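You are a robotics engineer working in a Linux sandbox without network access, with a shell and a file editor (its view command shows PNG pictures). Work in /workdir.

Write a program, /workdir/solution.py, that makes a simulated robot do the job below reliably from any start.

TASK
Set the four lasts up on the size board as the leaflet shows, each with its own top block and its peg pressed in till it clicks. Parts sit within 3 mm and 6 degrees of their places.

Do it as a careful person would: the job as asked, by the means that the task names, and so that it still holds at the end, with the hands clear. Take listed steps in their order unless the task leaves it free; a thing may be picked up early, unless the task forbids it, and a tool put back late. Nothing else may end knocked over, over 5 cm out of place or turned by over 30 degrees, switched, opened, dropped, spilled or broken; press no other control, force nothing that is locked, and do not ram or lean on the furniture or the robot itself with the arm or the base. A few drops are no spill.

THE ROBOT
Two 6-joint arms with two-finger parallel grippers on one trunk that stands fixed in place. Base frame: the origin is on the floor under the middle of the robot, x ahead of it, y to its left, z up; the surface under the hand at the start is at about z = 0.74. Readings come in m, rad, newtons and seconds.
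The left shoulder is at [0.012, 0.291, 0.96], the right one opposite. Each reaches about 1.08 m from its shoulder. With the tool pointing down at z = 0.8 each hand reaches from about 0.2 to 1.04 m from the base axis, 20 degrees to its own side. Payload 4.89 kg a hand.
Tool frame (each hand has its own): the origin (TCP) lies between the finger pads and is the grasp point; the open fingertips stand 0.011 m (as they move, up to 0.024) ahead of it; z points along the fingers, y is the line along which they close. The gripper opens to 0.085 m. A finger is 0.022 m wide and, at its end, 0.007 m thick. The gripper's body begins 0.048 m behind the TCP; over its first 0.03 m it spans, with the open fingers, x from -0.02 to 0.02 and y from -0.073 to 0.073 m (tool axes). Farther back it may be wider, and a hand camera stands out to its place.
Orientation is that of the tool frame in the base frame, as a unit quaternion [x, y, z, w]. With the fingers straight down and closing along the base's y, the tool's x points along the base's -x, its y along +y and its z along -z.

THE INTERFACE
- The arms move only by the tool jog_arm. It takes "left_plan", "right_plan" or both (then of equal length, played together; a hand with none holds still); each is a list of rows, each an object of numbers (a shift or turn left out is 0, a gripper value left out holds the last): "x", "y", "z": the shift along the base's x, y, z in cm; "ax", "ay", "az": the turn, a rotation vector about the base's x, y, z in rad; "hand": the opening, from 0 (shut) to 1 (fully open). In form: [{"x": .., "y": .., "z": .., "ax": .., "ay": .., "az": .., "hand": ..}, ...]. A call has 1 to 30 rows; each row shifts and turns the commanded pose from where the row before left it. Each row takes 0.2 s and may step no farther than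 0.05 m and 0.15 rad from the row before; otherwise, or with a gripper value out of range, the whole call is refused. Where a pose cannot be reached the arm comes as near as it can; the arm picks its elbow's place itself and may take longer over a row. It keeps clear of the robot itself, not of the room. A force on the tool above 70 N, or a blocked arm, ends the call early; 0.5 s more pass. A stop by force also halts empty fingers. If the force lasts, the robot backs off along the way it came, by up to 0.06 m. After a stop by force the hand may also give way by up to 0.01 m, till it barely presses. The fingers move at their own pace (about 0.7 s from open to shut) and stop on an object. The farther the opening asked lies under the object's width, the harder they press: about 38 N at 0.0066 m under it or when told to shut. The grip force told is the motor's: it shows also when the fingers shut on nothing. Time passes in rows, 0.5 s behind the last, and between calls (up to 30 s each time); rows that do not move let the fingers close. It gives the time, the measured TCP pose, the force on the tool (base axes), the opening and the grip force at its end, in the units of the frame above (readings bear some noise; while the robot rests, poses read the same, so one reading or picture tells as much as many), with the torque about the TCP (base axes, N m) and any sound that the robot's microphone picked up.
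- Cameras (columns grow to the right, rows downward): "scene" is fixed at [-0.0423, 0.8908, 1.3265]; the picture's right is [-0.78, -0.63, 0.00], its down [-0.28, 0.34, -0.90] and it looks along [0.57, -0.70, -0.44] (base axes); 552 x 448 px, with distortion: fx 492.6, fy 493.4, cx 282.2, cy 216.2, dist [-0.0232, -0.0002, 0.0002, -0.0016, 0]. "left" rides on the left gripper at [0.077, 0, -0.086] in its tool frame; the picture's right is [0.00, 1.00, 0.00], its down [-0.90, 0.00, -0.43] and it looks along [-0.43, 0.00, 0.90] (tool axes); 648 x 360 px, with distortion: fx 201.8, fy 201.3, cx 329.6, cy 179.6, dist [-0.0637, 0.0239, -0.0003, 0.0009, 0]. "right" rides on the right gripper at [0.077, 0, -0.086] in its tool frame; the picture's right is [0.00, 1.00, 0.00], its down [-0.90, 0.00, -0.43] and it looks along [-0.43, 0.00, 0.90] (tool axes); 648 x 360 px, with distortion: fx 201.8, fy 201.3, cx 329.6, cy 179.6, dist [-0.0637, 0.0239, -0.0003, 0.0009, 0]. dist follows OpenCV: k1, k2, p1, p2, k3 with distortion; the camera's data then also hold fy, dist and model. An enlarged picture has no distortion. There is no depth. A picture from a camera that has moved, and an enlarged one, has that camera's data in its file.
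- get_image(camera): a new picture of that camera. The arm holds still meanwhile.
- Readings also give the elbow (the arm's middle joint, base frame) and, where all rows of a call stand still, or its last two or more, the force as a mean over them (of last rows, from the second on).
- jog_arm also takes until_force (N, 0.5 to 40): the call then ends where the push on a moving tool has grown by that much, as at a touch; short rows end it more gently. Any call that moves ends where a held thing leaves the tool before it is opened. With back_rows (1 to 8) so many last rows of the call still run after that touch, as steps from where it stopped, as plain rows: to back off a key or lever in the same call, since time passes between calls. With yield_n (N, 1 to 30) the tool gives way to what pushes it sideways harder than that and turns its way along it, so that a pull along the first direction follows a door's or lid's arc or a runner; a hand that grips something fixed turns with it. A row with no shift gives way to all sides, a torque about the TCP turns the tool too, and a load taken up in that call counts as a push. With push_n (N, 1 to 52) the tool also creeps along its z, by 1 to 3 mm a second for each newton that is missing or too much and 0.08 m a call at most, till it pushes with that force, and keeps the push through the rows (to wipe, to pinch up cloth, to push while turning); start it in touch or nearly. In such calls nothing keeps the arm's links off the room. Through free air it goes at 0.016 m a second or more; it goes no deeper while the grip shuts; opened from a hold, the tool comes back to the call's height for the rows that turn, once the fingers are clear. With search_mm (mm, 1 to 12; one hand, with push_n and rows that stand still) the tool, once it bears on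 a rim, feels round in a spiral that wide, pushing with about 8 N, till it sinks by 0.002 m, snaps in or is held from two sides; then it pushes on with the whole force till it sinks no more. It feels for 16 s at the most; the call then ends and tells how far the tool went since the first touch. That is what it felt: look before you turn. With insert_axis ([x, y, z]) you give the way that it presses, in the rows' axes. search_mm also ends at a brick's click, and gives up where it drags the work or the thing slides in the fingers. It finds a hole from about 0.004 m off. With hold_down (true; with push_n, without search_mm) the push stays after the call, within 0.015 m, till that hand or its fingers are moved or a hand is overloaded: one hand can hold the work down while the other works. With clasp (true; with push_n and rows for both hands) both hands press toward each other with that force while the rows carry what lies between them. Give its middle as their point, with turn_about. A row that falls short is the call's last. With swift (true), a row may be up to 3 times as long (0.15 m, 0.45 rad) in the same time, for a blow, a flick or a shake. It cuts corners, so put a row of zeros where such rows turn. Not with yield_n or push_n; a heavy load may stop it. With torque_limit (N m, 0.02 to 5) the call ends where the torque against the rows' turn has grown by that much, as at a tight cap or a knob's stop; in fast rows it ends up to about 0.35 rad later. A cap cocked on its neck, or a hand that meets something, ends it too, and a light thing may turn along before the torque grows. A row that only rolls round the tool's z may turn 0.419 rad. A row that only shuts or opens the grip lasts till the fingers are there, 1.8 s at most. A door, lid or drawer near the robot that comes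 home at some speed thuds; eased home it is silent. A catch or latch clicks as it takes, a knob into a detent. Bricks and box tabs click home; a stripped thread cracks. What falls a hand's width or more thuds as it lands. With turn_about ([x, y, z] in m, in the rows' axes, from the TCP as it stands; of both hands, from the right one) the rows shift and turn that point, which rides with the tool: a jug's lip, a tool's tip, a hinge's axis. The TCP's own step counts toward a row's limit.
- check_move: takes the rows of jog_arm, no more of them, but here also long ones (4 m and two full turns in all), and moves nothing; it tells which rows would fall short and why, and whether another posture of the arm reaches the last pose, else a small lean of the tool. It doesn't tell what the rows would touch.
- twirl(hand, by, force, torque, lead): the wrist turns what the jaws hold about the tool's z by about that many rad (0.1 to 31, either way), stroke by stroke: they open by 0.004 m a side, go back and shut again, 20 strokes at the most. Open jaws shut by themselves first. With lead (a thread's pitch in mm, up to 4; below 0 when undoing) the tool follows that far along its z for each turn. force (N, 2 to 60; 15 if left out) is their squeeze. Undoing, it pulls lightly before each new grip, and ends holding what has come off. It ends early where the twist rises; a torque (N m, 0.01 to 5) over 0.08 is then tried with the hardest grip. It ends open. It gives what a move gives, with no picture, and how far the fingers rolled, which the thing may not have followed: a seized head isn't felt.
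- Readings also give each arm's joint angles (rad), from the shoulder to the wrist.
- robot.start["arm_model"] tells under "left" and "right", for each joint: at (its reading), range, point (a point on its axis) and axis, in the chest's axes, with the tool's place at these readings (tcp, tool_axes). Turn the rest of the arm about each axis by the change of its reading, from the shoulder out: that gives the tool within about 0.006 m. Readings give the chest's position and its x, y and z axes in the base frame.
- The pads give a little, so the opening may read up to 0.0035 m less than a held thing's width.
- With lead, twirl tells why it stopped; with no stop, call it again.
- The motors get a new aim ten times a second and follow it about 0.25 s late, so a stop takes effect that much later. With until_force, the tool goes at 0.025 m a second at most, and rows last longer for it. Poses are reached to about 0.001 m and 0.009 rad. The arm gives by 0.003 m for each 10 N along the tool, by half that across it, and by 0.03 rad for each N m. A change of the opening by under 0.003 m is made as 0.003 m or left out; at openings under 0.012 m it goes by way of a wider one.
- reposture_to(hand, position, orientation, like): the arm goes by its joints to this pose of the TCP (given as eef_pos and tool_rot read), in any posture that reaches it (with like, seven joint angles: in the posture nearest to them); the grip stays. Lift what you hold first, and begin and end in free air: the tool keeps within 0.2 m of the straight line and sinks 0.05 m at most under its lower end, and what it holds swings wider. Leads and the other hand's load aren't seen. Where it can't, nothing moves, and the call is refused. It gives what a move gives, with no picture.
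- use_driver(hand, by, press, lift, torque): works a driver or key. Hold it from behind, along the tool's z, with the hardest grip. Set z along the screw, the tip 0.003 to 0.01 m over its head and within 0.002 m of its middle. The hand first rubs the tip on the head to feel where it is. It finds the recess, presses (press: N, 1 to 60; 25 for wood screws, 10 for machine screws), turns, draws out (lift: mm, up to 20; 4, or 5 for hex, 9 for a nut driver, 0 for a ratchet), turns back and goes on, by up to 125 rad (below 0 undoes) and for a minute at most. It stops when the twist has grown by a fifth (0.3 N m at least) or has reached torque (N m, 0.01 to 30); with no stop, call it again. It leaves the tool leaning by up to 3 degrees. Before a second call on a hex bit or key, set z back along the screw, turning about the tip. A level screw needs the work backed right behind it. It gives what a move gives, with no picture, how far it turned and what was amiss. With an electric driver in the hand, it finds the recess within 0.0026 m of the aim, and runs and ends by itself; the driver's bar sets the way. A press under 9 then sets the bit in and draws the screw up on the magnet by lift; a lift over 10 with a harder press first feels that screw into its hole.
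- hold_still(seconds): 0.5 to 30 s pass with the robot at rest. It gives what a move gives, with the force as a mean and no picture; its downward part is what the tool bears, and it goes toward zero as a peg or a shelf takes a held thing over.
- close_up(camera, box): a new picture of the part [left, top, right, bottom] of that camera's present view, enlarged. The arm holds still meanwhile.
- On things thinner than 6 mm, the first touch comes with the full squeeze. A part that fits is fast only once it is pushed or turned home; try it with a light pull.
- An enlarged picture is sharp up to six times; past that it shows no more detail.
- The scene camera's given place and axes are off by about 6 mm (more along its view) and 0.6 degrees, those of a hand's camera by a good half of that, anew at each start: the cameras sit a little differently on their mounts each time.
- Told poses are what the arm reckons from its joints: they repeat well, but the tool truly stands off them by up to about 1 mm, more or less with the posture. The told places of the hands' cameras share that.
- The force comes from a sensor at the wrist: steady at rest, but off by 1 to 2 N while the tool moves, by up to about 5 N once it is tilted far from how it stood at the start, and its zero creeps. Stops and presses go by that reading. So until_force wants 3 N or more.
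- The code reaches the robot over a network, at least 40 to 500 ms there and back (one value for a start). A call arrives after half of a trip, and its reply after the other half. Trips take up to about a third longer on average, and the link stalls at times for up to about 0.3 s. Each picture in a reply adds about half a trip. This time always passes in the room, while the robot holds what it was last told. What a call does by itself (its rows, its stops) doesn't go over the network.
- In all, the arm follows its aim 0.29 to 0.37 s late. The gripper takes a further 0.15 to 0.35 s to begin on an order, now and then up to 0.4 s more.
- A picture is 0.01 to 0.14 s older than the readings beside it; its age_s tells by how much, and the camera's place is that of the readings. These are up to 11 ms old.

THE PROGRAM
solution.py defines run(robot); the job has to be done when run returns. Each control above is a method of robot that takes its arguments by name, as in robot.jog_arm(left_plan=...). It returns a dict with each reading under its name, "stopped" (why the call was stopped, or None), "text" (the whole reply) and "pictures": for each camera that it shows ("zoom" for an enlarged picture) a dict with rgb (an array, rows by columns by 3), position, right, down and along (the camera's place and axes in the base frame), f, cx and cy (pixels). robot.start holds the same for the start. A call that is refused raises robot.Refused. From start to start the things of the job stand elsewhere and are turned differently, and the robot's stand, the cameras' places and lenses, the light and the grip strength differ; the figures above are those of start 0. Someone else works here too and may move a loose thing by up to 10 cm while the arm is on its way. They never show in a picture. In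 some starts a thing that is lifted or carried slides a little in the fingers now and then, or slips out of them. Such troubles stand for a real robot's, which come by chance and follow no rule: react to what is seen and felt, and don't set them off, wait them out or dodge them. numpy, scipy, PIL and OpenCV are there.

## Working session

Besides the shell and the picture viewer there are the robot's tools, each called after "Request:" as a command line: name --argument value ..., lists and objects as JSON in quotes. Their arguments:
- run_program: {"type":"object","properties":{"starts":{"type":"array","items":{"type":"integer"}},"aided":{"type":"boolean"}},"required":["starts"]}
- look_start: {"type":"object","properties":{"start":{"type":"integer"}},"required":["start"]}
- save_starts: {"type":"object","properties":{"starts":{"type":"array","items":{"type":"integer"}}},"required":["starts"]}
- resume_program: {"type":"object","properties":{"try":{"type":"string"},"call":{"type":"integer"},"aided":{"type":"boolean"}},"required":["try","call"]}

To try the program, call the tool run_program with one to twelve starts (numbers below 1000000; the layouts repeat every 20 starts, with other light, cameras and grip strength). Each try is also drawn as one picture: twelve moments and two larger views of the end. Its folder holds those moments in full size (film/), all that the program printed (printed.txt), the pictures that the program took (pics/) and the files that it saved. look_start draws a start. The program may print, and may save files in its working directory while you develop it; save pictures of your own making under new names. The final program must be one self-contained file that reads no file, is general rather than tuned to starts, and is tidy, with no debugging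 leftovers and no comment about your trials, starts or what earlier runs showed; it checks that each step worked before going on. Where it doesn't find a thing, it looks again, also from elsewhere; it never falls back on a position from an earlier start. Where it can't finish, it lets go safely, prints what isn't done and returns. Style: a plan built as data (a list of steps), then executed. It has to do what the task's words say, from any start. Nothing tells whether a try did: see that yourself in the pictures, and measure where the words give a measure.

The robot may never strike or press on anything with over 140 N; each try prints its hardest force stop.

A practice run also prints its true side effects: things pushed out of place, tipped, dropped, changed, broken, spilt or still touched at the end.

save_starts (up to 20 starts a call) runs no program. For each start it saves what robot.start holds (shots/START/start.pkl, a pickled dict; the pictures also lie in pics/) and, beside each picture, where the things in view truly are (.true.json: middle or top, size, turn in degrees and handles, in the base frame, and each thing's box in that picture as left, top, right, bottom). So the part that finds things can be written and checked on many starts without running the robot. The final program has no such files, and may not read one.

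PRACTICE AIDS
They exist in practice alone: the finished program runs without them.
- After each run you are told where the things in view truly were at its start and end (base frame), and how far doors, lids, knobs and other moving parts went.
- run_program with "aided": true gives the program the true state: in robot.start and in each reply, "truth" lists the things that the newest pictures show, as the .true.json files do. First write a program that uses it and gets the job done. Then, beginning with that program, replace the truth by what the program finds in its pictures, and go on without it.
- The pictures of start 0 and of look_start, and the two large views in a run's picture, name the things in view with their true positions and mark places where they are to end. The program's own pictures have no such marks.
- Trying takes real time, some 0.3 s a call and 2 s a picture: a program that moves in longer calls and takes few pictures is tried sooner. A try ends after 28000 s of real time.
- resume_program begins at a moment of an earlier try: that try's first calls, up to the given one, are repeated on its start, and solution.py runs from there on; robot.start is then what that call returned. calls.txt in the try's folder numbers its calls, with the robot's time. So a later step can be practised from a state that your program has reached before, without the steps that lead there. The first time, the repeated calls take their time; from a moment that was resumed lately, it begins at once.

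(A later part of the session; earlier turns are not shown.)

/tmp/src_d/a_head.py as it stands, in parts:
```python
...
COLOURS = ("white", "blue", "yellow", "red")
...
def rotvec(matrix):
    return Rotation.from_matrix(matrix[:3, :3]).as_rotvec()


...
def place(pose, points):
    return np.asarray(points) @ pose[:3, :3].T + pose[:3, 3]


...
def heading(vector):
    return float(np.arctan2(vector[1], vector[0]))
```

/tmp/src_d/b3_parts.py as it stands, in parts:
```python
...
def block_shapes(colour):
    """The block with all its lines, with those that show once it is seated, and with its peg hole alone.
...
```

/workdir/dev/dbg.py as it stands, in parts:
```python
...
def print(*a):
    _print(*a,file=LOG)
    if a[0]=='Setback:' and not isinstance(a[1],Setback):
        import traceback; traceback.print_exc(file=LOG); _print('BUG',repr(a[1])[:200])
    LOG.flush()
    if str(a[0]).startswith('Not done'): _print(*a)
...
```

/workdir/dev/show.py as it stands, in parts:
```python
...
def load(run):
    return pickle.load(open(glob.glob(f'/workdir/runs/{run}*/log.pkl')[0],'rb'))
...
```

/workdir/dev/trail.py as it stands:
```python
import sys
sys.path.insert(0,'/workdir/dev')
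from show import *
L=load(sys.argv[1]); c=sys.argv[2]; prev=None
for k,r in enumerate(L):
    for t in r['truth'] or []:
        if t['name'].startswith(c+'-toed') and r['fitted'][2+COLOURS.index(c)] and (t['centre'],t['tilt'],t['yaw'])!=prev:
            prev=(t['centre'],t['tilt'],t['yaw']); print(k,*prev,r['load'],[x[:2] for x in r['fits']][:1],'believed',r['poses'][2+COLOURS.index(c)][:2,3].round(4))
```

```bash
cd /workdir && python3 dev/story.py 032 | grep -A3 start112 | cut -c1-900; python3 dev/trail.py 032_start112 white | cut -c1-150; grep -n "== white" runs/032_start112/dbg.txt
```

```text
##### 032_start112
white last: [l c0.0 t0 t w58 @46] SLIP #24(0.36 -0.01 0.762 up 0 0 1) #26(0.36 -0.01 0.762 up 0 0 1) [r c1.2 t0 h w58 @69] unseated#32(white last 0.82 2 0 -2.2 0 -0.4 -0.7)
white block: [r c0.5 t0 h w38 @166] miss15 miss14 miss14 !the white last is not to be seen in its place down15 #63(0.37 -0.11 0.757 up 0 0 1) #65(0.37 -0.11 0.757 up 0 0 1) [l c0.7 t0 t w38 @216] miss22 slid#72(3.1 0.1 -1.6 0.2 -20.4 -0.4) miss21 !the white block has shifted too far in the fingers down16 #75(0.36 -0.11 0.757 up 0 0 1) #77(0.36 -0.11 0.757 up 0 0 1) [r c2.6 t14 h w38 @261] miss21 slid#83(-4.3 -0.1 6.1 0.8 -14.9 -0.5) miss7 miss21 miss22 miss21 !the white block does not go in down16 #92(0.36 -0.11 0.757 up 0 0 1) #94(0.36 -0.11 0.757 up 0 0 1) [l c3.8 t14 t w38 @318] miss19 slid#101(4.9 -0.1 -2.7 0.2 -31.2 0.2)
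blue block: [l c2.2 t14 h w57 @346] down15 #105(0.51 0.34 0.756 up 0 0 1) #107(0.51 0.34 0.756 up 0 0 1) [l c0.6 t0 t w35 @369]
37 [0.595, -0.092, 0.788] 0 0.0 None [('confirm', 'blue last')] believed [ 0.5942 -0.0919]
56 [0.594, -0.091, 0.788] 0 1.0 white top block [('hold', 'white top block')] believed [ 0.5942 -0.0919]
60 [0.595, -0.091, 0.79] 4 3.0 white top block [('hold', 'white top block')] believed [ 0.5942 -0.0919]
71 [0.594, -0.091, 0.79] 4 4.0 white top block [('hold', 'white top block')] believed [ 0.5938 -0.0904]
72 [0.594, -0.091, 0.79] 4 3.0 white top block [('hold', 'white top block')] believed [ 0.5938 -0.0904]
100 [0.595, -0.092, 0.788] 0 0.0 white top block [('hold', 'white top block')] believed [ 0.5934 -0.0901]
101 [0.594, -0.092, 0.788] 0 0.0 white top block [('hold', 'white top block')] believed [ 0.5934 -0.0901]
1:== white last left cost 0.0 tilt 0 cam t w 58 [0.39 0.39 0.76] t 105.5 call 46
9:== white last right cost 1.2 tilt 0 cam h w 58 [ 0.36 -0.01  0.76] t 168.9 call 69
55:== white top block right cost 0.5 tilt 0 cam h w 38 [ 0.82 -0.34  0.76] t 343.9 call 166
83:== white top block left cost 0.7 tilt 0 cam t w 38 [ 0.37 -0.11  0.76] t 442.7 call 216
104:== white top block right cost 2.6 tilt 14 cam h w 38 [ 0.36 -0.11  0.76] t 552.1 call 261
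138:== white top block left cost 3.8 tilt 14 cam t w 38 [ 0.36 -0.11  0.76] t 652.3 call 318
185:== white peg left cost 0.0 tilt 0 cam h w 16 [0.65 0.47 0.8 ] t 881.9 call 427
```

```bash
cd /workdir && sed -n '9,26p;55,150p' runs/032_start112/dbg.txt | cut -c1-140; cat src/i_scene.py | sed -n '/def seated/,/^    def [a-r]/p'
```

```text
== white last right cost 1.2 tilt 0 cam h w 58 [ 0.36 -0.01  0.76] t 168.9 call 69
  #28 confirm last 0.82 1.00 -0.2 0 0 0 0 0
  #29 hold 0.71/0.71 0.4 0 -0.1 0 0.6 0.1 open 57.3 
  #30 hold 0.77/0.81 -0.1 0 -0.3 0 -0.2 -0.1 open 57.3 
  #30 take_aim board 0.98 0.47 -0.3 0.4 0 0 0 0
  #31 hold 0.75/0.75 0.1 0 0 0 0 0 open 57.3 
  #31 take_aim board 0.97 0.44 -0.2 0 0 0 0 0
  feel put_in True left 3.2 [ 0.7  0.5 -1.7]
  feel back True left 6.6 [ 1.   0.2 -3.4]
  feel back False left 0.8 [ 0.4  0.3 -3.2]
  #32 seated white last NO base 0.93 own 0.82 2 0 -2.2 0 -0.4 -0.7
  #33 seated white last True base 0.99 own 0.89 0.8 0 -1.2 0.3 -0.1 -0.6
  #35 seated white last True base 0.98 own 0.87 0.9 0 -1 0.3 -0.2 -0.5
== blue last right cost 0.4 tilt 14 cam t w 54 [ 0.5  -0.2   0.76] t 224.2 call 100
  #37 confirm last 0.88 1.00 -1.2 0.4 0 0 0 -0.3
  #38 hold 0.92/0.92 0 0 -0.5 0 0.1 0.2 open 55.3 
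  #39 hold 0.90/0.90 0.1 0 0.2 0 0.3 0 open 55.3 
  #39 take_aim board 0.94 0.45 0.8 -0.2 -0.3 0 0 -0.1
== white top block right cost 0.5 tilt 0 cam h w 38 [ 0.82 -0.34  0.76] t 343.9 call 166
  #52 confirm block 0.98 1.00 0.3 0.7 0 0 0 0.3
  #53 hold 0.82/0.82 0.9 0.2 -0.9 -0.2 0.1 -0.1 open 39.3 
  #54 hold 0.73/0.83 0.3 0 -0.4 0 0.1 -0.2 open 39.3 
  #54 take_aim last 0.75 0.10 0 -0.4 0 0 0 0.4
  #55 hold 0.63/0.81 -1.1 -0.9 2.6 1.4 2.7 3.1 open 39.3 
  #55 take_aim last 0.67 0.20 0 0.1 0 0 0 -0.2
  feel put_in True left 14.8 [0.2 0.3 0.9]
  #56 hold 0.62/0.77 -0.2 0 0.6 0.2 1 0.1 open 39.3 
  #56 take_aim last 0.76 0.14 -1.1 0.1 0 0 0 0.7
  #57 hold 0.67/0.74 0.1 -0.2 -0.3 0.7 -0.6 -0.3 open 39.3 
  #57 take_aim last 0.61 0.13 -1.5 -0.2 0 0 0 0.4
  feel put_in True left 14.1 [ 4.  -0.2  0.5]
  #58 hold 0.65/0.73 -0.4 0 0.1 0.1 0.4 -0.4 open 39.3 
  #58 take_aim last 0.80 0.15 -1.5 0.5 0 0 0 1.4
  #59 hold 0.73/0.78 0.3 -0.1 -0.2 -0.1 -0.2 0.5 open 39.3 
  #59 take_aim last 0.64 0.21 -1.2 -0.5 0 0 0 0.1
  feel put_in True left 13.8 [ 3.6  0.8 -1. ]
  #60 hold 0.73/0.80 -0.4 0.2 0 -0.3 0.4 -0.3 open 39.3 
  #60 take_aim last 0.62 0.14 0.3 1 0 0 0 1.3
  #61 hold 0.58/0.60 0.2 -1.6 0.5 0 1 2.1 open 38.5 
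  #61 take_aim last 0.39 0.20 -0.1 0.3 0 0 0 0.2
Setback: the white last is not to be seen in its place
  feel lower_and_let_go True left 14.6 [0.6 0.8 1.1]
  #62 seated white last True base 0.97 own 0.81 0.6 0.8 0.3 3.1 -0.5 2.7
  #63 seated white top block NO base 0.67 own 0.00 0 0 0 0 0 0
  find white top block True [63, 64] ([0.366, -0.109, 0.757], 'up', array([0., 0., 1.]))
  find white top block True [65, 66] ([0.366, -0.109, 0.757], 'up', array([0., 0., 1.]))
== white top block left cost 0.7 tilt 0 cam t w 38 [ 0.37 -0.11  0.76] t 442.7 call 216
  #67 confirm block 0.99 1.00 1.2 0.7 0 0 0 0.4
  #68 hold 0.96/0.96 -0.3 0 -0.4 -0.1 0.1 0.1 open 39.3 
  #69 hold 0.96/0.96 0.1 0 0 0.2 0.1 0.1 open 39.3 
  #69 take_aim last 0.85 0.12 0.2 1.1 0 0 0 -0.3
  #70 hold 0.87/0.87 -0.1 0 0 0.1 -0.2 0 open 39.3 
  #70 take_aim last 0.80 0.17 -1.6 -0.3 0 0 0 2.6
  feel put_in True left 21.5 [ 4.6  0.7 -1. ]
  #71 hold 0.95/0.95 -0.1 0 0.3 -0.1 1.2 -0.1 open 38.7 
  #71 take_aim last 0.84 0.12 -0.1 1.8 0 0 0 0.1
  #72 hold 0.37/0.97 3.1 0.1 -1.6 0.2 -20.4 -0.4 open 38.5 
  #72 take_aim last 0.41 0.26 -0.7 -0.7 0 0 0 1.9
  feel put_in True left 21.2 [ 3.1 -1.1 -1.2]
  #73 hold 0.98/0.98 0.1 0.2 0.1 0.6 0.2 0 open 38.5 
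  #73 take_aim last 0.68 0.12 -2 1.4 0.3 0 0 0.7
Setback: the white top block has shifted too far in the fingers
  feel lower_and_let_go True left 15.5 [-0.6  1.4 -1. ]
  #74 seated white last True base 0.97 own 0.82 -0.1 1.4 0.2 3.2 -0.6 3.2
  #75 seated white top block NO base 0.63 own 0.00 0 0 0 0 0 0
  find white top block True [75, 76] ([0.363, -0.109, 0.757], 'up', array([0., 0., 1.]))
  find white top block True [77, 78] ([0.363, -0.109, 0.757], 'up', array([0., 0., 1.]))
== white top block right cost 2.6 tilt 14 cam h w 38 [ 0.36 -0.11  0.76] t 552.1 call 261
  #79 confirm block 0.98 1.00 0.4 -0.7 0 0 0 0.2
  #80 hold 0.95/0.95 1.3 0.3 -0.4 -0.1 -0.2 0 open 39.3 
  #81 hold 0.94/0.94 0.2 0 -0.2 -0.1 0 0 open 39.3 
  #81 take_aim last 0.68 0.14 -0.4 0.4 -0.2 0 0 -0.3
  #82 hold 0.87/0.87 1 -0.1 0.9 -0.3 -3.1 -1.1 open 35.5 
  #82 take_aim last 0.86 0.18 1.8 1.4 0 0 0 0.8
  feel put_in True left 20.7 [1.6 1.3 0.6]
  #83 hold 0.36/0.97 -4.3 -0.1 6.1 0.8 -14.9 -0.5 open 35.5 
  #83 take_aim last 0.61 0.18 -0.1 0.8 -0.2 0 0 0.1
  #84 hold 0.98/0.98 0 0 0 -0.2 -0.2 -0.2 open 35.5 
  #84 take_aim last 0.88 0.08 -0.2 0.4 0 0 0 -0.2
  feel put_in True left 7.0 [0.2 1.9 0.5]
  #85 hold 0.97/0.97 0 0 0.2 0.3 -0.8 0.1 open 35.5 
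  #85 take_aim last 0.90 0.14 1.1 1.1 1.2 0 0 0.2
  #86 hold 0.97/0.97 -0.1 0 0.1 0.1 0.1 -0.1 open 35.5 
  #86 take_aim last 0.89 0.08 -0.3 0.6 0.5 0 0 -0.1
  feel put_in True left 21.0 [ 3.6  3.2 -1.8]
  #87 hold 0.97/0.97 -0.8 -0.7 0 0.6 -1.1 -2 open 34.8 
  #87 take_aim last 0.73 0.12 1.1 1 1.5 0 0 0.1
  #88 hold 0.97/0.97 -0.1 0 0.1 0.1 -0.1 0 open 34.8 
  #88 take_aim last 0.87 0.09 -0.1 0.4 0 0 0 -0.1
  feel put_in True left 21.6 [ 3.3  2.2 -1.9]
  #89 hold 0.97/0.97 -0.4 0.1 0.1 0.4 -0.4 0.2 open 34.5 
  #89 take_aim last 0.78 0.06 1 1 1.7 0 0 0.3
  #90 hold 0.97/0.97 -0.1 0.1 0.1 0.1 0.2 -0.2 open 34.5 
  #90 take_aim last 0.89 0.08 -0.3 0.3 -0.1 0 0 -0.2
  feel put_in True left 20.9 [ 2.3  2.8 -1.4]
Setback: the white top block does not go in
  feel lower_and_let_go True left 16.3 [-0.7  1.3  1. ]
  #91 seated white last True base 0.97 own 0.84 -0.1 1.3 0.1 3.1 -0.6 2.9
  #92 seated white top block NO base 0.66 own 0.00 0 0 0 0 0 0
  find white top block True [92, 93] ([0.363, -0.112, 0.757], 'up', array([0., 0., 1.]))
  find white top block True [94, 95] ([0.363, -0.111, 0.757], 'up', array([0., 0., 1.]))
== white top block left cost 3.8 tilt 14 cam t w 38 [ 0.36 -0.11  0.76] t 652.3 call 318
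  #96 confirm block 0.99 1.00 1.1 0.4 0 0 0 0.3
  #97 hold 0.87/0.87 -0.2 -0.1 -0.5 -0.2 0 -0.3 open 38.7 
  #98 hold 0.92/0.92 0.1 0.2 0 -0.5 -0.1 -0.1 open 38.7 
  #98 take_aim last 0.85 0.16 -0.5 0.8 0 0 0 0.1
  #99 hold 0.83/0.83 0 0.2 -0.1 0.1 -0.1 -0.1 open 38.7 
  #99 take_aim last 0.66 0.15 -0.8 0.9 0 0 0 -0.4
  feel put_in True left 19.4 [ 3.8 -1.  -0.7]
  #100 hold 0.91/0.91 0.2 -0.2 0.2 -0.2 0.1 0 open 38.7 
  #100 take_aim last 0.78 0.16 1.5 -2.3 -0.1 0 0 -1.4
  #101 hold 0.35/0.97 4.9 -0.1 -2.7 0.2 -31.2 0.2 open 38.5 
  #101 take_aim last 0.75 0.13 1.4 -3 0 0 0 -1
  feel put_in True left 2.2 [ 0.1 -0.6  0.6]
    def seated(self, part, views):
        """Tells whether the views show a part in its place, and notes its pose if they do."""
        base, others = part.base, self.known(part, part.base)
        if not base.fitted:
            return False
        cover = Thing(part.name, part.shape, part.paint)
        cover.pose = base.pose @ part.seat
        sighted = base.refit(base.pose, views, others + [cover], NEARLY_THERE, 3.5 * MM, base.seated_shape)
        best, leeway = part.LIKENESS, np.maximum(part.LEEWAY, TOLERANCE) if part.fitted else part.LEEWAY
        for pose in part.places():
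            seat = (sighted.pose if sighted.score > FAIR else base.pose) @ pose
            whole = [view for view in views if view.shows(view.project(place(seat, part.shape.points))).mean() > 0.8]
            found = part.refit(seat, whole, others + [base], part.PLAY, 3.5 * MM, part.seated_shape)
            centre = place(seat, part.shape.centre)
            shift, twist = place(found.pose, part.shape.centre) - centre, difference(seat, found.pose)[3:]
            if found.score > best and np.all(np.less([np.linalg.norm(shift), np.linalg.norm(twist[:2])], leeway)):
                best, part.fitted = found.score, True
                part.pose = shifted(turned(seat, twist[2] * Z, centre), shift * (1, 1, 0))
        return best > part.LIKENESS

    def locate(self, part):
```

```bash
cd /workdir && python3 dev/show.py 032_start112 53 54 55 57 60 62 && python3 - <<'EOF'
import sys
sys.path.insert(0,'/workdir/dev')
from show import *
L=load('032_start112')
for k in range(52,62):
    r=L[k]
    print(k,[(t['name'][:14],t['centre'],t['tilt'],t['yaw']) for t in r['truth'] if 'white' in t['name']])
    for f in r['fits']:
        if f[0]=='hold': print('    hold',place(f[3],block_shapes('white')[0].centre).round(4),np.degrees(rotvec(f[3])).round(1))
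EOF
```

```text
52 [('white-toed las', [0.595, -0.092, 0.788], 0, 0.0), ('white-striped ', [0.825, -0.345, 0.762], 0, -44.0)]
53 [('white-toed las', [0.595, -0.092, 0.788], 0, 0.0), ('white-striped ', [0.825, -0.345, 0.802], 0, -44.0)]
    hold [ 0.8232 -0.3417  0.7969] [  0.1   0.  -44.7]
54 [('white-toed las', [0.595, -0.092, 0.788], 0, 0.0), ('white-striped ', [0.592, -0.09, 0.856], 0, 0.0)]
    hold [ 0.5877 -0.0895  0.8511] [ 0.3  0.1 -0.7]
55 [('white-toed las', [0.595, -0.092, 0.788], 0, 0.0), ('white-striped ', [0.591, -0.091, 0.824], 0, 0.0)]
    hold [ 0.5881 -0.0914  0.817 ] [-1.5  2.6 -3.4]
56 [('white-toed las', [0.594, -0.091, 0.788], 0, 1.0), ('white-striped ', [0.586, -0.089, 0.858], 3, 2.0)]
    hold [ 0.5837 -0.089   0.8501] [-0.2  1.4 -1.4]
57 [('white-toed las', [0.594, -0.091, 0.788], 0, 1.0), ('white-striped ', [0.59, -0.089, 0.828], 4, 4.0)]
    hold [ 0.5868 -0.0896  0.8199] [-0.6 -0.8  0.5]
58 [('white-toed las', [0.594, -0.091, 0.788], 0, 1.0), ('white-striped ', [0.586, -0.089, 0.859], 4, 3.0)]
    hold [ 0.5831 -0.0895  0.8507] [-0.4 -0.1 -0.1]
59 [('white-toed las', [0.594, -0.091, 0.788], 0, 1.0), ('white-striped ', [0.587, -0.089, 0.827], 4, 3.0)]
    hold [ 0.5845 -0.09    0.8196] [ 0.2  0.1 -0.1]
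60 [('white-toed las', [0.595, -0.091, 0.79], 4, 3.0), ('white-striped ', [0.582, -0.09, 0.858], 3, 3.0)]
    hold [ 0.5799 -0.0904  0.8505] [ 0.   0.5 -0.3]
61 [('white-toed las', [0.595, -0.091, 0.79], 4, 3.0), ('white-striped ', [0.594, -0.088, 0.825], 20, 4.0)]
    hold [ 0.5879 -0.0895  0.8188] [ 0.4  1.3 -1.9]
```

View /workdir/pics/a.png

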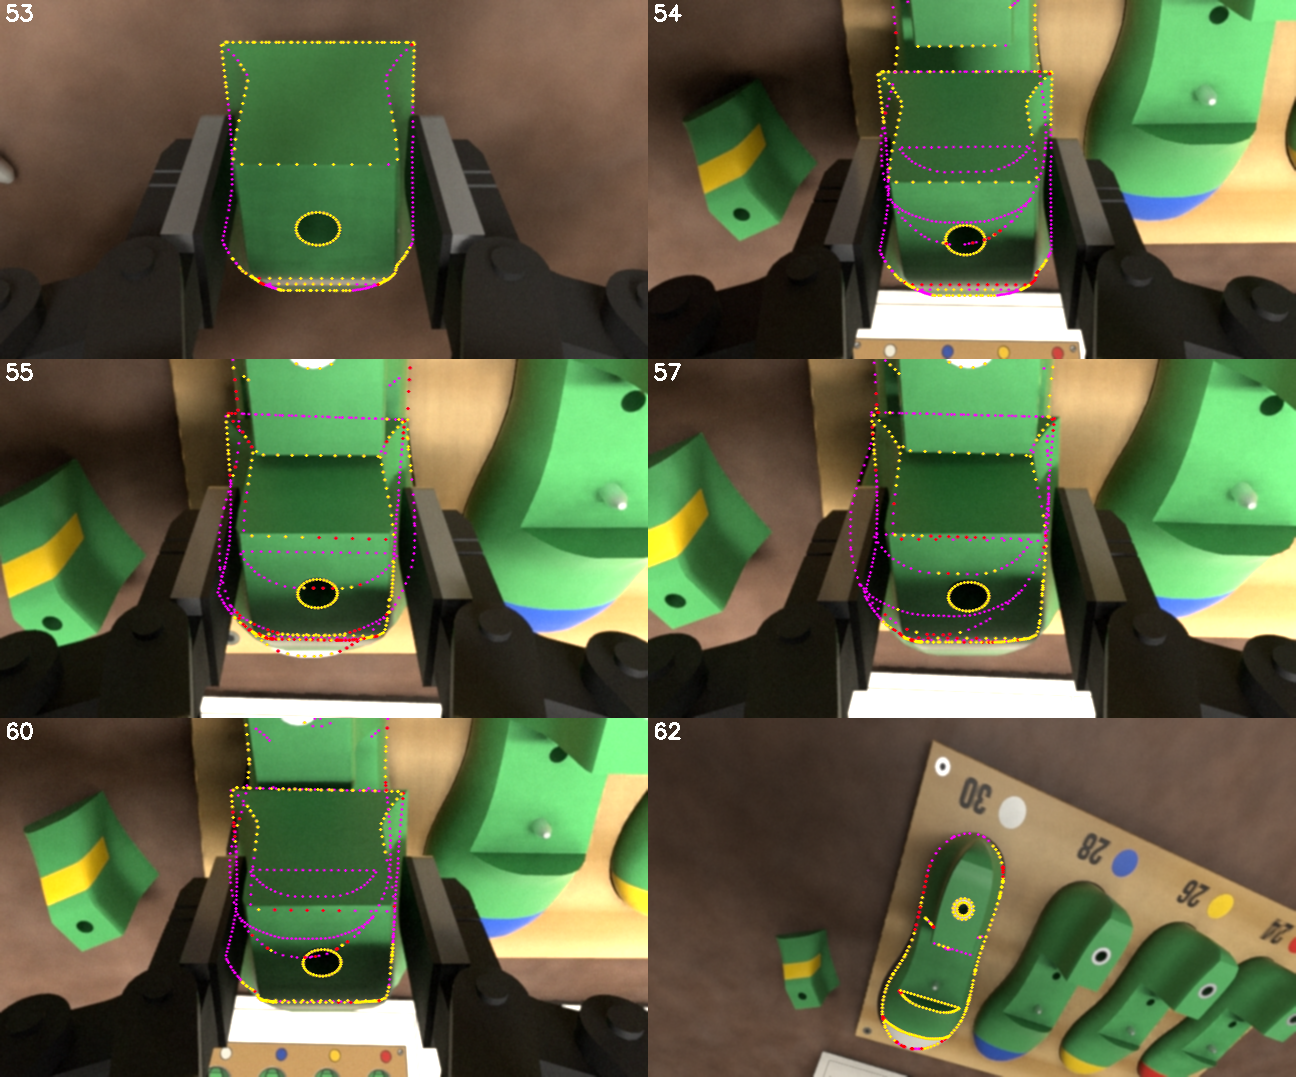

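```bash
cd /workdir && cat > dev/slidstat.py <<'EOF'
import sys,glob,re
sys.path.insert(0,'/workdir/dev')
from show import *
np.set_printoptions(suppress=True,linewidth=200)
SH={c:block_shapes(c)[0] for c in COLOURS}
rows=[]
for pre in sys.argv[1:]:
  for d in sorted(glob.glob('/workdir/runs/%s_start*'%pre)):
    name=d.split('/')[-1]
    try: L=load(name)
    except Exception: continue
    sc={int(m[0]):(float(m[1]),float(m[2])) for m in re.findall(r'#(\d+) hold ([\d.]+)/([\d.]+)',open(d+'/dbg.txt').read())}
    for k,r in enumerate(L):
        for f in r['fits']:
            if f[0]=='hold' and 'block' in f[1] and k in sc:
                c=f[1].split()[0]; t=[t for t in r['truth'] if t['name'].startswith(c+'-str')]
                if not t: continue
                t=t[0]; p=SH[c].points; mid=(p.min(0)+p.max(0))/2
                def err(P):
                    e=(place(P,mid)-t['centre'])*1000
                    return np.r_[e,np.degrees(np.arccos(min(1,P[2,2])))-t['tilt'],(np.degrees(heading(P[:3,0]))-t['yaw']+180)%360-180].round(1)
                rows.append((name,k,c,sc[k],err(f[2]),err(f[3])))
good=np.array([r[5] for r in rows if r[3][0]>0.85]); print(len(rows),'median',np.median(good,0),'std',good.std(0).round(1))
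m=np.median(good,0)
for r in rows:
    if r[3][1]>r[3][0]+0.14: print(r[0],r[1],r[2],r[3],(r[4]-m).round(1),'->',(r[5]-m).round(1))
EOF
python3 dev/slidstat.py 026 027 028 032
```

```text
532 median [ 0.   0.   0.2  0.3 -0.2] std [0.6 0.7 0.5 0.4 0.4]
026_start90 46 white (0.69, 0.98) [-0.8  0.2  0.1 -7.2 -0.5] -> [ 0.1  0.2 -0.4 -0.9 -0.3]
026_start90 55 yellow (0.78, 0.96) [-0.4 -1.   1.3  7.2 -0.7] -> [-0.1 -0.5  0.8  1.4  0. ]
026_start91 77 yellow (0.41, 0.95) [-1.8 -0.4  3.  -2.9 -1.5] -> [ 0.8 -0.   0.6 -0.5 -0.5]
026_start92 52 white (0.66, 0.84) [ 0.4  0.6 -0.3  0.   0.1] -> [ 2.9  0.7 -4.9  4.3  0.4]
026_start92 63 blue (0.35, 0.94) [-4.6  0.7  7.  -2.1  1.3] -> [-0.4  0.7 -0.5 -0.7 -0.1]
026_start93 61 yellow (0.37, 0.97) [-2.5  1.5  5.9 -2.  -1.2] -> [ 0.   1.2  0.8 -0.9  0.8]
026_start94 67 blue (0.35, 0.94) [-1.7  0.4  3.9 -3.1  1. ] -> [ 1.2  0.5 -0.2 -0.5 -0.4]
026_start97 54 yellow (0.35, 0.98) [-1.1  0.6  4.9 -2.1 -1.4] -> [ 1.   0.4  0.7 -0.6  0.5]
026_start97 55 yellow (0.47, 0.97) [-0.5 -0.   4.3 -1.   0.4] -> [ 1.1 -0.1  0.7 -0.1  0.5]
027_start88 46 white (0.62, 0.99) [-2.8  0.2  6.4 -1.2 -1.5] -> [-0.5  0.1  0.5 -0.3  0.2]
027_start88 48 white (0.57, 0.86) [-2.6 -0.3  5.6 -3.   2.1] -> [-0.4 -0.3  0.8 -0.3  0.1]
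027_start89 44 white (0.45, 0.6) [-2.7 -0.8 -1.5  9.2 -0.8] -> [-2.8 -0.9 -0.1  5.2  0.3]
027_start95 60 red (0.63, 0.79) [ 0.2  0.2 -0.1 -1.2 -0.3] -> [ 0.1  0.2  0.  -1.3 -0.3]
027_start99 46 blue (0.66, 0.98) [-1.7  0.2  0.5 -9.1  0.3] -> [-0.6  0.3 -0.3 -0.7  0.5]
028_start101 40 white (0.66, 0.82) [ 0.2  0.1  0.4 -0.1  0.5] -> [ 0.2  0.   0.4 -0.1  0.4]
028_start102 52 yellow (0.65, 0.82) [-0.3  0.7  0.   0.1  0. ] -> [-0.3  0.7  0.1  0.1  0. ]
028_start106 46 white (0.69, 0.84) [ 0.7 -1.2  0.  -0.1 -0.2] -> [ 0.5 -1.3  0.2 -0.1 -0.3]
028_start106 47 white (0.66, 0.87) [ 0.  -1.5  0.3 -1.   0.2] -> [ 1.1 -1.2 -2.2  1.5  0.9]
028_start106 57 blue (0.38, 0.9) [-4.4 -0.7  5.8 -0.9  1.5] -> [-0.5 -0.6  0.3 -0.2  0.1]
028_start108 59 red (0.68, 0.84) [ 1.   1.6  0.  -7.2 -2.2] -> [ 0.6 -0.5  0.6 -2.5 -1.3]
028_start109 46 blue (0.57, 0.96) [-1.8 -0.2  3.2 -9.  -2.6] -> [ 1.  -0.1 -0.2 -1.  -0.8]
032_start110 49 yellow (0.72, 0.9) [-1.   0.8  0.4 -5.  -0.3] -> [-1.  -1.3  0.2 -2.5 -0.8]
032_start112 55 white (0.63, 0.81) [-1.   0.1  0.6 -0.1  0. ] -> [ 0.  -1.3 -2.3  2.7 -3.2]
032_start112 56 white (0.62, 0.77) [ 0.3 -0.8 -2.4 -2.9 -3.1] -> [ 0.6 -0.8 -3.2 -1.9 -3.2]
032_start112 72 white (0.37, 0.97) [ -2.5   0.2   1.8 -21.2  -0.8] -> [ 0.   0.3 -0.1 -0.8 -0.3]
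032_start112 83 white (0.36, 0.97) [ -2.8   0.5   5.6 -15.   -1. ] -> [-0.3  0.5  0.1 -0.7  0. ]
032_start112 101 white (0.35, 0.97) [ -3.7   0.5   2.7 -31.2  -0.3] -> [-0.6  0.6 -0.3 -0.1 -0.1]
032_start112 122 red (0.66, 0.81) [ 0.   0.3 -0.1  0.   0. ] -> [-0.   0.3  0.1  0.1  0.1]
032_start113 43 blue (0.58, 0.87) [ 0.6  0.8 -1.2  9.5 -0.5] -> [-0.7  1.5  0.3  0.9 -1.1]
032_start115 61 red (0.65, 0.83) [ 0.3  0.2 -0.2 -0.9 -0.1] -> [ 0.3  0.2 -0.1 -1.  -0.2]
032_start116 62 yellow (0.34, 0.98) [-2.4  0.8  3.7 -1.2 -1.8] -> [-0.3  0.5  0.1 -0.1  0.1]
032_start117 50 blue (0.65, 0.82) [ 0.6  0.1  0.  -1.1 -0.6] -> [ 0.6  0.1  0.1 -1.  -0.7]
032_start118 63 red (0.64, 0.82) [-0.7  0.6  0.7 -1.1 -0.5] -> [-0.8  0.6  0.8 -1.  -0.5]
032_start119 52 blue (0.74, 0.98) [-2.   0.9  0.9 -6.  -0.7] -> [-1.1  0.9  0.3 -0.6 -0.3]
032_start119 63 yellow (0.4, 0.96) [-2.9 -0.   5.9 -2.7 -1.6] -> [-0.5 -0.3  0.5 -0.8  0.8]
```

```bash
cd /workdir && cat src/d_fit.py src/f_things.py; cat dev/state.py
```

```text
# ---------------------------------------------------------------- fitting shapes to pictures

Edges = namedtuple("Edges", "points misses slopes slack expected seen pixel")


class Fit(namedtuple("Fit", "pose matched expected seen", defaults=(None, 0, 0, 0))):
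    """matched: how many points on a shape's lines lie on an edge; expected: how many should;
    seen: how many outlines' worth were in sight."""

    @property
    def score(self):
        return self.matched / (self.expected + 3)

    @property
    def worth(self):
        """For choosing between fits of one shape to the same views."""
        return self.score * self.matched ** 0.3


def freedom(shifts, turns, axes=np.eye(3), lever=np.zeros(3)):
    """The twists that a fit may use: how far a thing may lie off along and about each of the axes.

    lever leads from the point about which it turns to its centre.
    """
    turns = np.diag(turns) @ axes.T
    return np.block([[np.diag(shifts) @ axes.T, np.zeros((3, 3))], [np.cross(turns, lever), turns]])


ON_TABLE = freedom((0.03, 0.03, 0), (0, 0, 0.5))
NEARLY_THERE = freedom((2 * MM, 2 * MM, 0), (0, 0, 0.01))
ANY_WAY = freedom((0.02, 0.02, 0.01), (0.3, 0.3, 0.5))


def behind(view, points, things):
    """Which of the points lie behind one of the things."""
    hidden = np.zeros(len(points), bool)
    for thing in things:
        back = inverse(thing.pose)
        eye, local = place(back, view.eye), place(back, points)
        near = np.linalg.norm(np.cross(unit(local - eye), thing.shape.centre - eye), axis=1) < thing.shape.radius
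        if near.any():
            hidden[near] |= thing.shape.hides(eye, local[near])
    return hidden


def match_edges(view, shape, pose, reach, others=()):
    """Pairs the shape's lines with the picture's edges within reach. One green thing shows against
    another by its shade alone; an edge of shade need not show at all, and one of steel may not."""
    pixel = max(view.depth(place(pose, shape.centre)), 0.05) / view.f
    points, pixels, normals, cues, on_rim = view.outline(shape, pose, max(3 * pixel, shape.radius / 28))
    points = place(pose, points)
    beyond = view.eye + 3 * (points + MM * normals @ view.pose[:3, :2].T - view.eye)
    green = [thing for thing in others if "green" in thing.shape.paints and "green" in shape.paints]
    cues = np.where(on_rim & behind(view, beyond, green), "shade", cues)
    keep = view.shows(pixels) & ~view.behind_hand(points) & ~behind(view, points, others)
    seen, offsets = keep.sum() / max(len(keep), 1), np.full(len(keep), np.nan)
    if keep.any():
        offsets[keep] = view.trace(pixels[keep], normals[keep], cues[keep], max(reach / pixel, 2))
    expected = np.select([~keep, ~np.isnan(offsets), cues == "shade", cues == "steel"], [0, 1, 0, 0.4], 1).sum()
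    keep &= ~np.isnan(offsets)
    slant = np.einsum("ij,ij->i", normals, pixels - view.middle) / view.f
    slopes = normals @ view.pose[:3, :2].T - slant[:, None] * view.pose[:3, 2]
    misses, slack = offsets * view.depth(points) / view.f, np.where(cues == "steel", 1.5 * MM, 0.7 * MM)
    return Edges(points[keep], misses[keep], slopes[keep], slack[keep], expected, seen, pixel)


def robust_solve(jacobian, misses, scale, so_far, trust):
    """The step, in units of the prior, that best closes the misses.

    Outliers count little, and all the misses together count as trust independent ones.
    """
    step = np.zeros(jacobian.shape[1])
    for width in (2 * scale, scale, scale, 0.6 * scale):
        weights = (1 + ((misses - jacobian @ step) / width) ** 2) ** -1.5 * min(1, trust / len(misses))
        weighted = jacobian.T * weights / (0.3 * MM) ** 2
        step = np.linalg.solve(weighted @ jacobian + np.eye(len(step)), weighted @ misses - so_far)
    return step


def fit(shape, pose, views, twists, reaches, others):
    """Moves the shape onto the edges in the views, looking for them within one reach after another."""
    so_far = np.zeros(len(twists))
    for reach in reaches:
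        centre = place(pose, shape.centre)
        matches = [match_edges(view, shape, pose, reach, others) for view in views]
        points, misses, slopes, slack = (np.concatenate([match[k] for match in matches]) for k in range(4))
        expected, seen = sum(match.expected for match in matches), sum(match.seen for match in matches)
        if len(misses) < 8:
            return Fit(pose, 0, expected, seen)
        pixel = max(match.pixel for match in matches)
        jacobian = np.c_[slopes, np.cross(points - centre, slopes)] @ twists.T
        step = robust_solve(jacobian, misses, max(reach / 2, pixel), so_far, 20)
        so_far += step
        twist = step @ twists
        pose = shifted(turned(pose, twist[3:], centre), twist[:3])
    return Fit(pose, np.sum(np.abs(misses - jacobian @ step) < np.maximum(slack, 1.2 * pixel)), expected, seen)


def calibrate(shape, pose, views):
    """From views of a fixed shape: its pose, and the camera's true pose in its told one."""
    mount, so_far = np.eye(4), np.zeros(12)
    spread = np.r_[0.03, 0.03, 0, 0, 0, 0.2, 3 * [6 * MM], 3 * [0.01]]
    for reach in MM * np.array([12, 10, 6, 4, 2, 1.5, 1.5]):
        centre, rows, misses, expected = place(pose, shape.centre), [], [], 0
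        for view in views:
            view.pose = view.told @ mount
            edges = match_edges(view, shape, pose, reach)
            points, slopes, axes = edges.points, edges.slopes, view.pose[:3, :3]
            rows.append(np.c_[slopes, np.cross(points - centre, slopes),
                              -slopes @ axes, -np.cross(points - view.eye, slopes) @ axes] * spread)
            misses.append(edges.misses)
            expected += edges.expected
        misses = np.concatenate(misses)
        if len(misses) < 100:
            return Fit(pose), mount
        step = robust_solve(np.vstack(rows), misses, max(reach / 2, MM), so_far, 60)
        so_far += step
        step = step * spread
        pose = shifted(turned(pose, step[3:6], centre), step[:3])
        mount = mount @ frame(step[6:9], turn(step[9:]))
    return Fit(pose, np.sum(np.abs(misses) < 1.2 * MM), expected), mount


def guesses(view, shape, paint, patches, rest, others):
    """Likely poses of a shape at rest, from patches of one of its paints: (likeness, pose) each."""
    spins = frame(), *(frame(rotation=turn(angle * Z)) for angle in np.radians(np.arange(5, 360, 5)))
    poses = np.array(spins) @ rest
    skins, normals = (np.einsum("yij,nj->yni", poses[:, :3, :3], vectors)
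                      for vectors in (shape.skin, shape.normals[shape.skin_face]))
    skins += poses[:, None, :3, 3]
    paints = shape.paints[shape.skin_face]
    height = skins[0, paints == paint, 2].mean()

    def footprint(origins, name):
        """Where the skin points of one paint fall in the picture, and how many pixels each covers."""
        points = skins[:, paints == name] + origins[:, None]
        facing = np.maximum(np.einsum("ynd,ynd->yn", normals[:, paints == name], view.eye - points), 1e-6)
        patch = shape.areas.sum() / len(paints)
        return view.project(points), patch * facing * view.f ** 2 / np.abs(view.depth(points)) ** 3

    found = []
    for middle, count in patches:
        spot = view.on_plane(middle, height)
        origins = (spot - skins[:, paints == paint].mean(axis=1)) * (1, 1, 0)
        pixels, areas = footprint(origins, paint)
        if not areas.sum(axis=1).min() / 4 < count < 2 * areas.sum(axis=1).max() or behind(view, spot[None], others)[0]:
            continue
        for _ in range(2):
            origins += spot - view.on_plane(np.einsum("yn,ynd->yd", areas, pixels) / areas.sum(axis=1)[:, None], height)
            pixels, areas = footprint(origins, paint)
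        likeness = np.ones(len(poses))
        for name in set(paints):
            pixels, areas = footprint(origins, name)
            covered = (np.where(view.shows(pixels), view.pick(view.cue(name), pixels), 0.4) * areas).sum(axis=1)
            unexplained = (name == paint) * np.maximum(count - covered, 0)
            likeness *= 0.1 + (covered + 0.01 * count) / (areas.sum(axis=1) + unexplained + 0.014 * count)
        peaks = np.flatnonzero(likeness >= np.maximum(np.roll(likeness, 1), np.roll(likeness, -1)))
        found += [(likeness[k], shifted(poses[k], origins[k])) for k in peaks[np.argsort(-likeness[peaks])][:4]]
    return found


# ---------------------------------------------------------------- the things on the table

FAIR = 0.5    # the score above which a fit is believed


def lying(shape, down):
    """The pose in which the shape rests on z = 0, with the given side of it as near down as it will stay."""
    facets = ConvexHull(shape.points).equations
    facets = facets[facets[:, :3] @ unit(np.array(down, float)) > 0.8]
    facet = facets[np.argmax(facets[:, :3] @ shape.centre + facets[:, 3])]
    return frame(-facet[3] * Z, swing(facet[:3], -Z))


class Thing:
    """Something on the table, and where it is believed to be (pose; None while that is unknown).

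    paint: the colour by which it is spotted. rests: the ways it stands on z = 0 as a rule; falls: other ways;
    leanings: ways in which it needs something to lean on.
    """

    def __init__(self, name, shape, paint, rests=(np.eye(4),), falls=(), leanings=()):
        self.name, self.shape, self.paint = name, shape, paint
        self.rests, self.falls, self.leanings = list(rests), list(falls), list(leanings)
        self.seated_shape = shape    # the lines that show on it once it is in its place
        self.pose = self.last_seen = None
        self.fitted = False

    @property
    def points(self):
        return place(self.pose, self.shape.points)

    @property
    def centre(self):
        return place(self.pose, self.shape.centre)

    def surroundings(self, margin):
        """Points that frame it in a picture."""
        return (self.points[::7, None] + margin * np.vstack([np.eye(3), -np.eye(3)])).reshape(-1, 3)

    def lose(self, where):
        self.pose, self.last_seen, self.fitted = None, where, False

    def gap(self, pose, other):
        """How far apart two poses of it are, at the worst point."""
        return np.linalg.norm(place(pose, self.shape.points) - place(other, self.shape.points), axis=1).max()

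    def sunk(self, pose, others):
        """The share of its surface that would lie inside the table or one of the others."""
        points = place(pose, self.shape.skin[::4])
        inside = [other.shape.encloses(place(inverse(other.pose), points), 6 * MM) for other in others]
        return np.any([points[:, 2] < TABLE - 3 * MM, *inside], axis=0).mean()

    def refit(self, pose, views, others, twists=ON_TABLE, reach=None, shape=None):
        """The best fit near a pose, in those of the views that show it; shape: only some of its lines."""
        points = place(pose, self.shape.skin[::10])
        views = [view for view in views if view.shows(view.project(points)).mean() > 0.2]
        if not views:
            return Fit(pose)
        reach = reach or max(self.shape.radius / 6, 5 * MM)
        return fit(shape or self.shape, pose, views, twists, np.geomspace(reach, 1.2 * MM, 7), others)

    def mishaps(self):
        """Poses in which it is apt to get stuck."""
        return []

    def search(self, views, others, rests, allowed, twists=ON_TABLE, fallen=False):
        """The best fit anywhere in the views; allowed tells which poses can be."""
        solids = [other for other in others if "holder" not in other.name]
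        paints = [self.paint] + ["green"] * (fallen and "green" in self.shape.paints)
        seeds = [(np.inf, pose) for pose in self.mishaps() if twists is ANY_WAY]
        for view, paint in itertools.product(views, paints):
            patches = view.patches(paint, others)
            seeds += [seed for rest in rests for seed in guesses(view, self.shape, paint, patches, rest, others)]
        tried, best = [], Fit()
        for _, pose in sorted(seeds, key=lambda seed: -seed[0]):
            if len(tried) >= 6 + 4 * len(rests) or (best.score > 0.85 and best.seen > 0.8):
                break
            fresh = all(self.gap(pose, other) > self.shape.radius / 4 for other in tried)
            if fresh and allowed(pose) and self.sunk(pose, solids) < 0.3:
                tried.append(pose)
                found = self.refit(pose, views, others, twists)
                if found.worth > best.worth and found.seen > 0.35 and self.sunk(found.pose, solids) < 0.04:
                    best = found if allowed(found.pose) else best
        return best


import sys
sys.path.insert(0,'/workdir/dev')
from show import *
def job_at(run,k,start):
    L=load(run); r=L[k]; R=FakeRobot(start); job=Job(R)
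    for t,p,f in zip([job.board,job.leaflet]+job.loose,r['poses'],r['fitted']): t.pose,t.fitted=p,f
    for arm in job.arms:
        if arm.side==r['side']: arm.pose=r['tool']; arm.opening=r['opening']; arm.mount=r['mount']
        else: arm.pose=frame((0.33, 0.55 * arm.outward, 1.08), DOWN)
    return job,L
```

```bash
cd /workdir && cat dev/show.py | head -40; cat dev/aimtest.py | head -30
```

```text
import sys
sys.path.insert(0,'/workdir/dev')
from lib import *
class RT:
    pass
SH={}
def shape_of(name):
    if name not in SH:
        c=name.split()[0]
        SH[name]=board_shape() if name=='board' else leaflet_shape() if name=='leaflet' else holder_shape() if 'holder' in name else last_shape(c) if 'last' in name else block_shape(c) if 'block' in name else peg_shape(c)
    return SH[name]
NAMES=['board','leaflet']+[c+' last' for c in COLOURS]+['peg holder']*2+[c+' top block' for c in COLOURS]+[c+' peg' for c in COLOURS]
def load(run):
    return pickle.load(open(glob.glob(f'/workdir/runs/{run}*/log.pkl')[0],'rb'))
def view_of(r):
    p=dict(r['pic']); p['rgb']=cv2.imdecode(p['rgb'],1); v=View(p,r['mount'],r['balance']); v.tool=r['tool']; v.fingers=finger_boxes(r['opening']); return v
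def things_of(r,without=()):
    out=[]
    for n,p in zip(NAMES,r['poses']):
        if p is not None and n not in without:
            t=Thing(n,shape_of(n),None); t.pose=p; out.append(t)
    return out
if __name__=='__main__':
    L=load(sys.argv[1]); ims=[]; plain='plain' in sys.argv
    for a in sys.argv[2:]:
        if not a.isdigit(): continue
        r=L[int(a)]; v=view_of(r)
        im=draw(v,[] if plain else [(shape_of(n),q) for _,n,p,q in r['fits']])
        cv2.putText(im,a,(5,20),0,0.7,(255,255,255),2); ims.append(im)
    mont(ims,'/workdir/pics/a.png',2 if len(ims)<=6 else 3,1.0 if len(ims)<=6 else 0.75)
import sys
sys.path.insert(0,'/workdir/dev')
from state import *
kind=sys.argv[1]
job=Job(FakeRobot(0)); allt=[job.board,job.leaflet]+job.loose
for d in sorted(sum((glob.glob(f'/workdir/runs/{a}*') for a in sys.argv[2:]),[])):
    L=load(d.split('/')[-1]); prev=-5
    for k,r in enumerate(L):
        f=[x for x in r['fits'] if x[0]=='take_aim']
        if not f or kind not in r['load']: continue
        if k!=prev+1: prev=k; continue
        for t,p,ft in zip(allt,r['poses'],r['fitted']): t.pose,t.fitted=p,ft
        part=[p for p in job.parts if p.name==r['load']][0]; base=part.base; v=view_of(r)
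        part.pose=[x for x in r['fits'] if x[0]=='hold'][0][3]
        spot=place(base.pose@part.seat,0*Z); ray=unit(spot-v.eye)
        out=[]
        for tw in (NEARLY_THERE,freedom((1.2*MM,1.2*MM,1*MM),(0,0,0.01))):
            g=base.refit(base.pose,[v],job.known(base),tw,4*MM,part.target)
            out.append(((place(g.pose@part.seat,0*Z)-spot)*1000).round(1))
        h=unit(ray[:2])
        print(d[-11:],k,r['load'][:8].ljust(8),r['side'][0],'elev %2.0f az %4.0f'%(np.degrees(np.arcsin(-ray[2])),np.degrees(heading(ray))),'along %5.1f %5.1f'%(out[0][:2]@h,out[1][:2]@h),'side %5.1f'%(out[1][:2]@(-h[1],h[0])),'z %5.1f'%out[1][2],'%.2f'%g.score)
```

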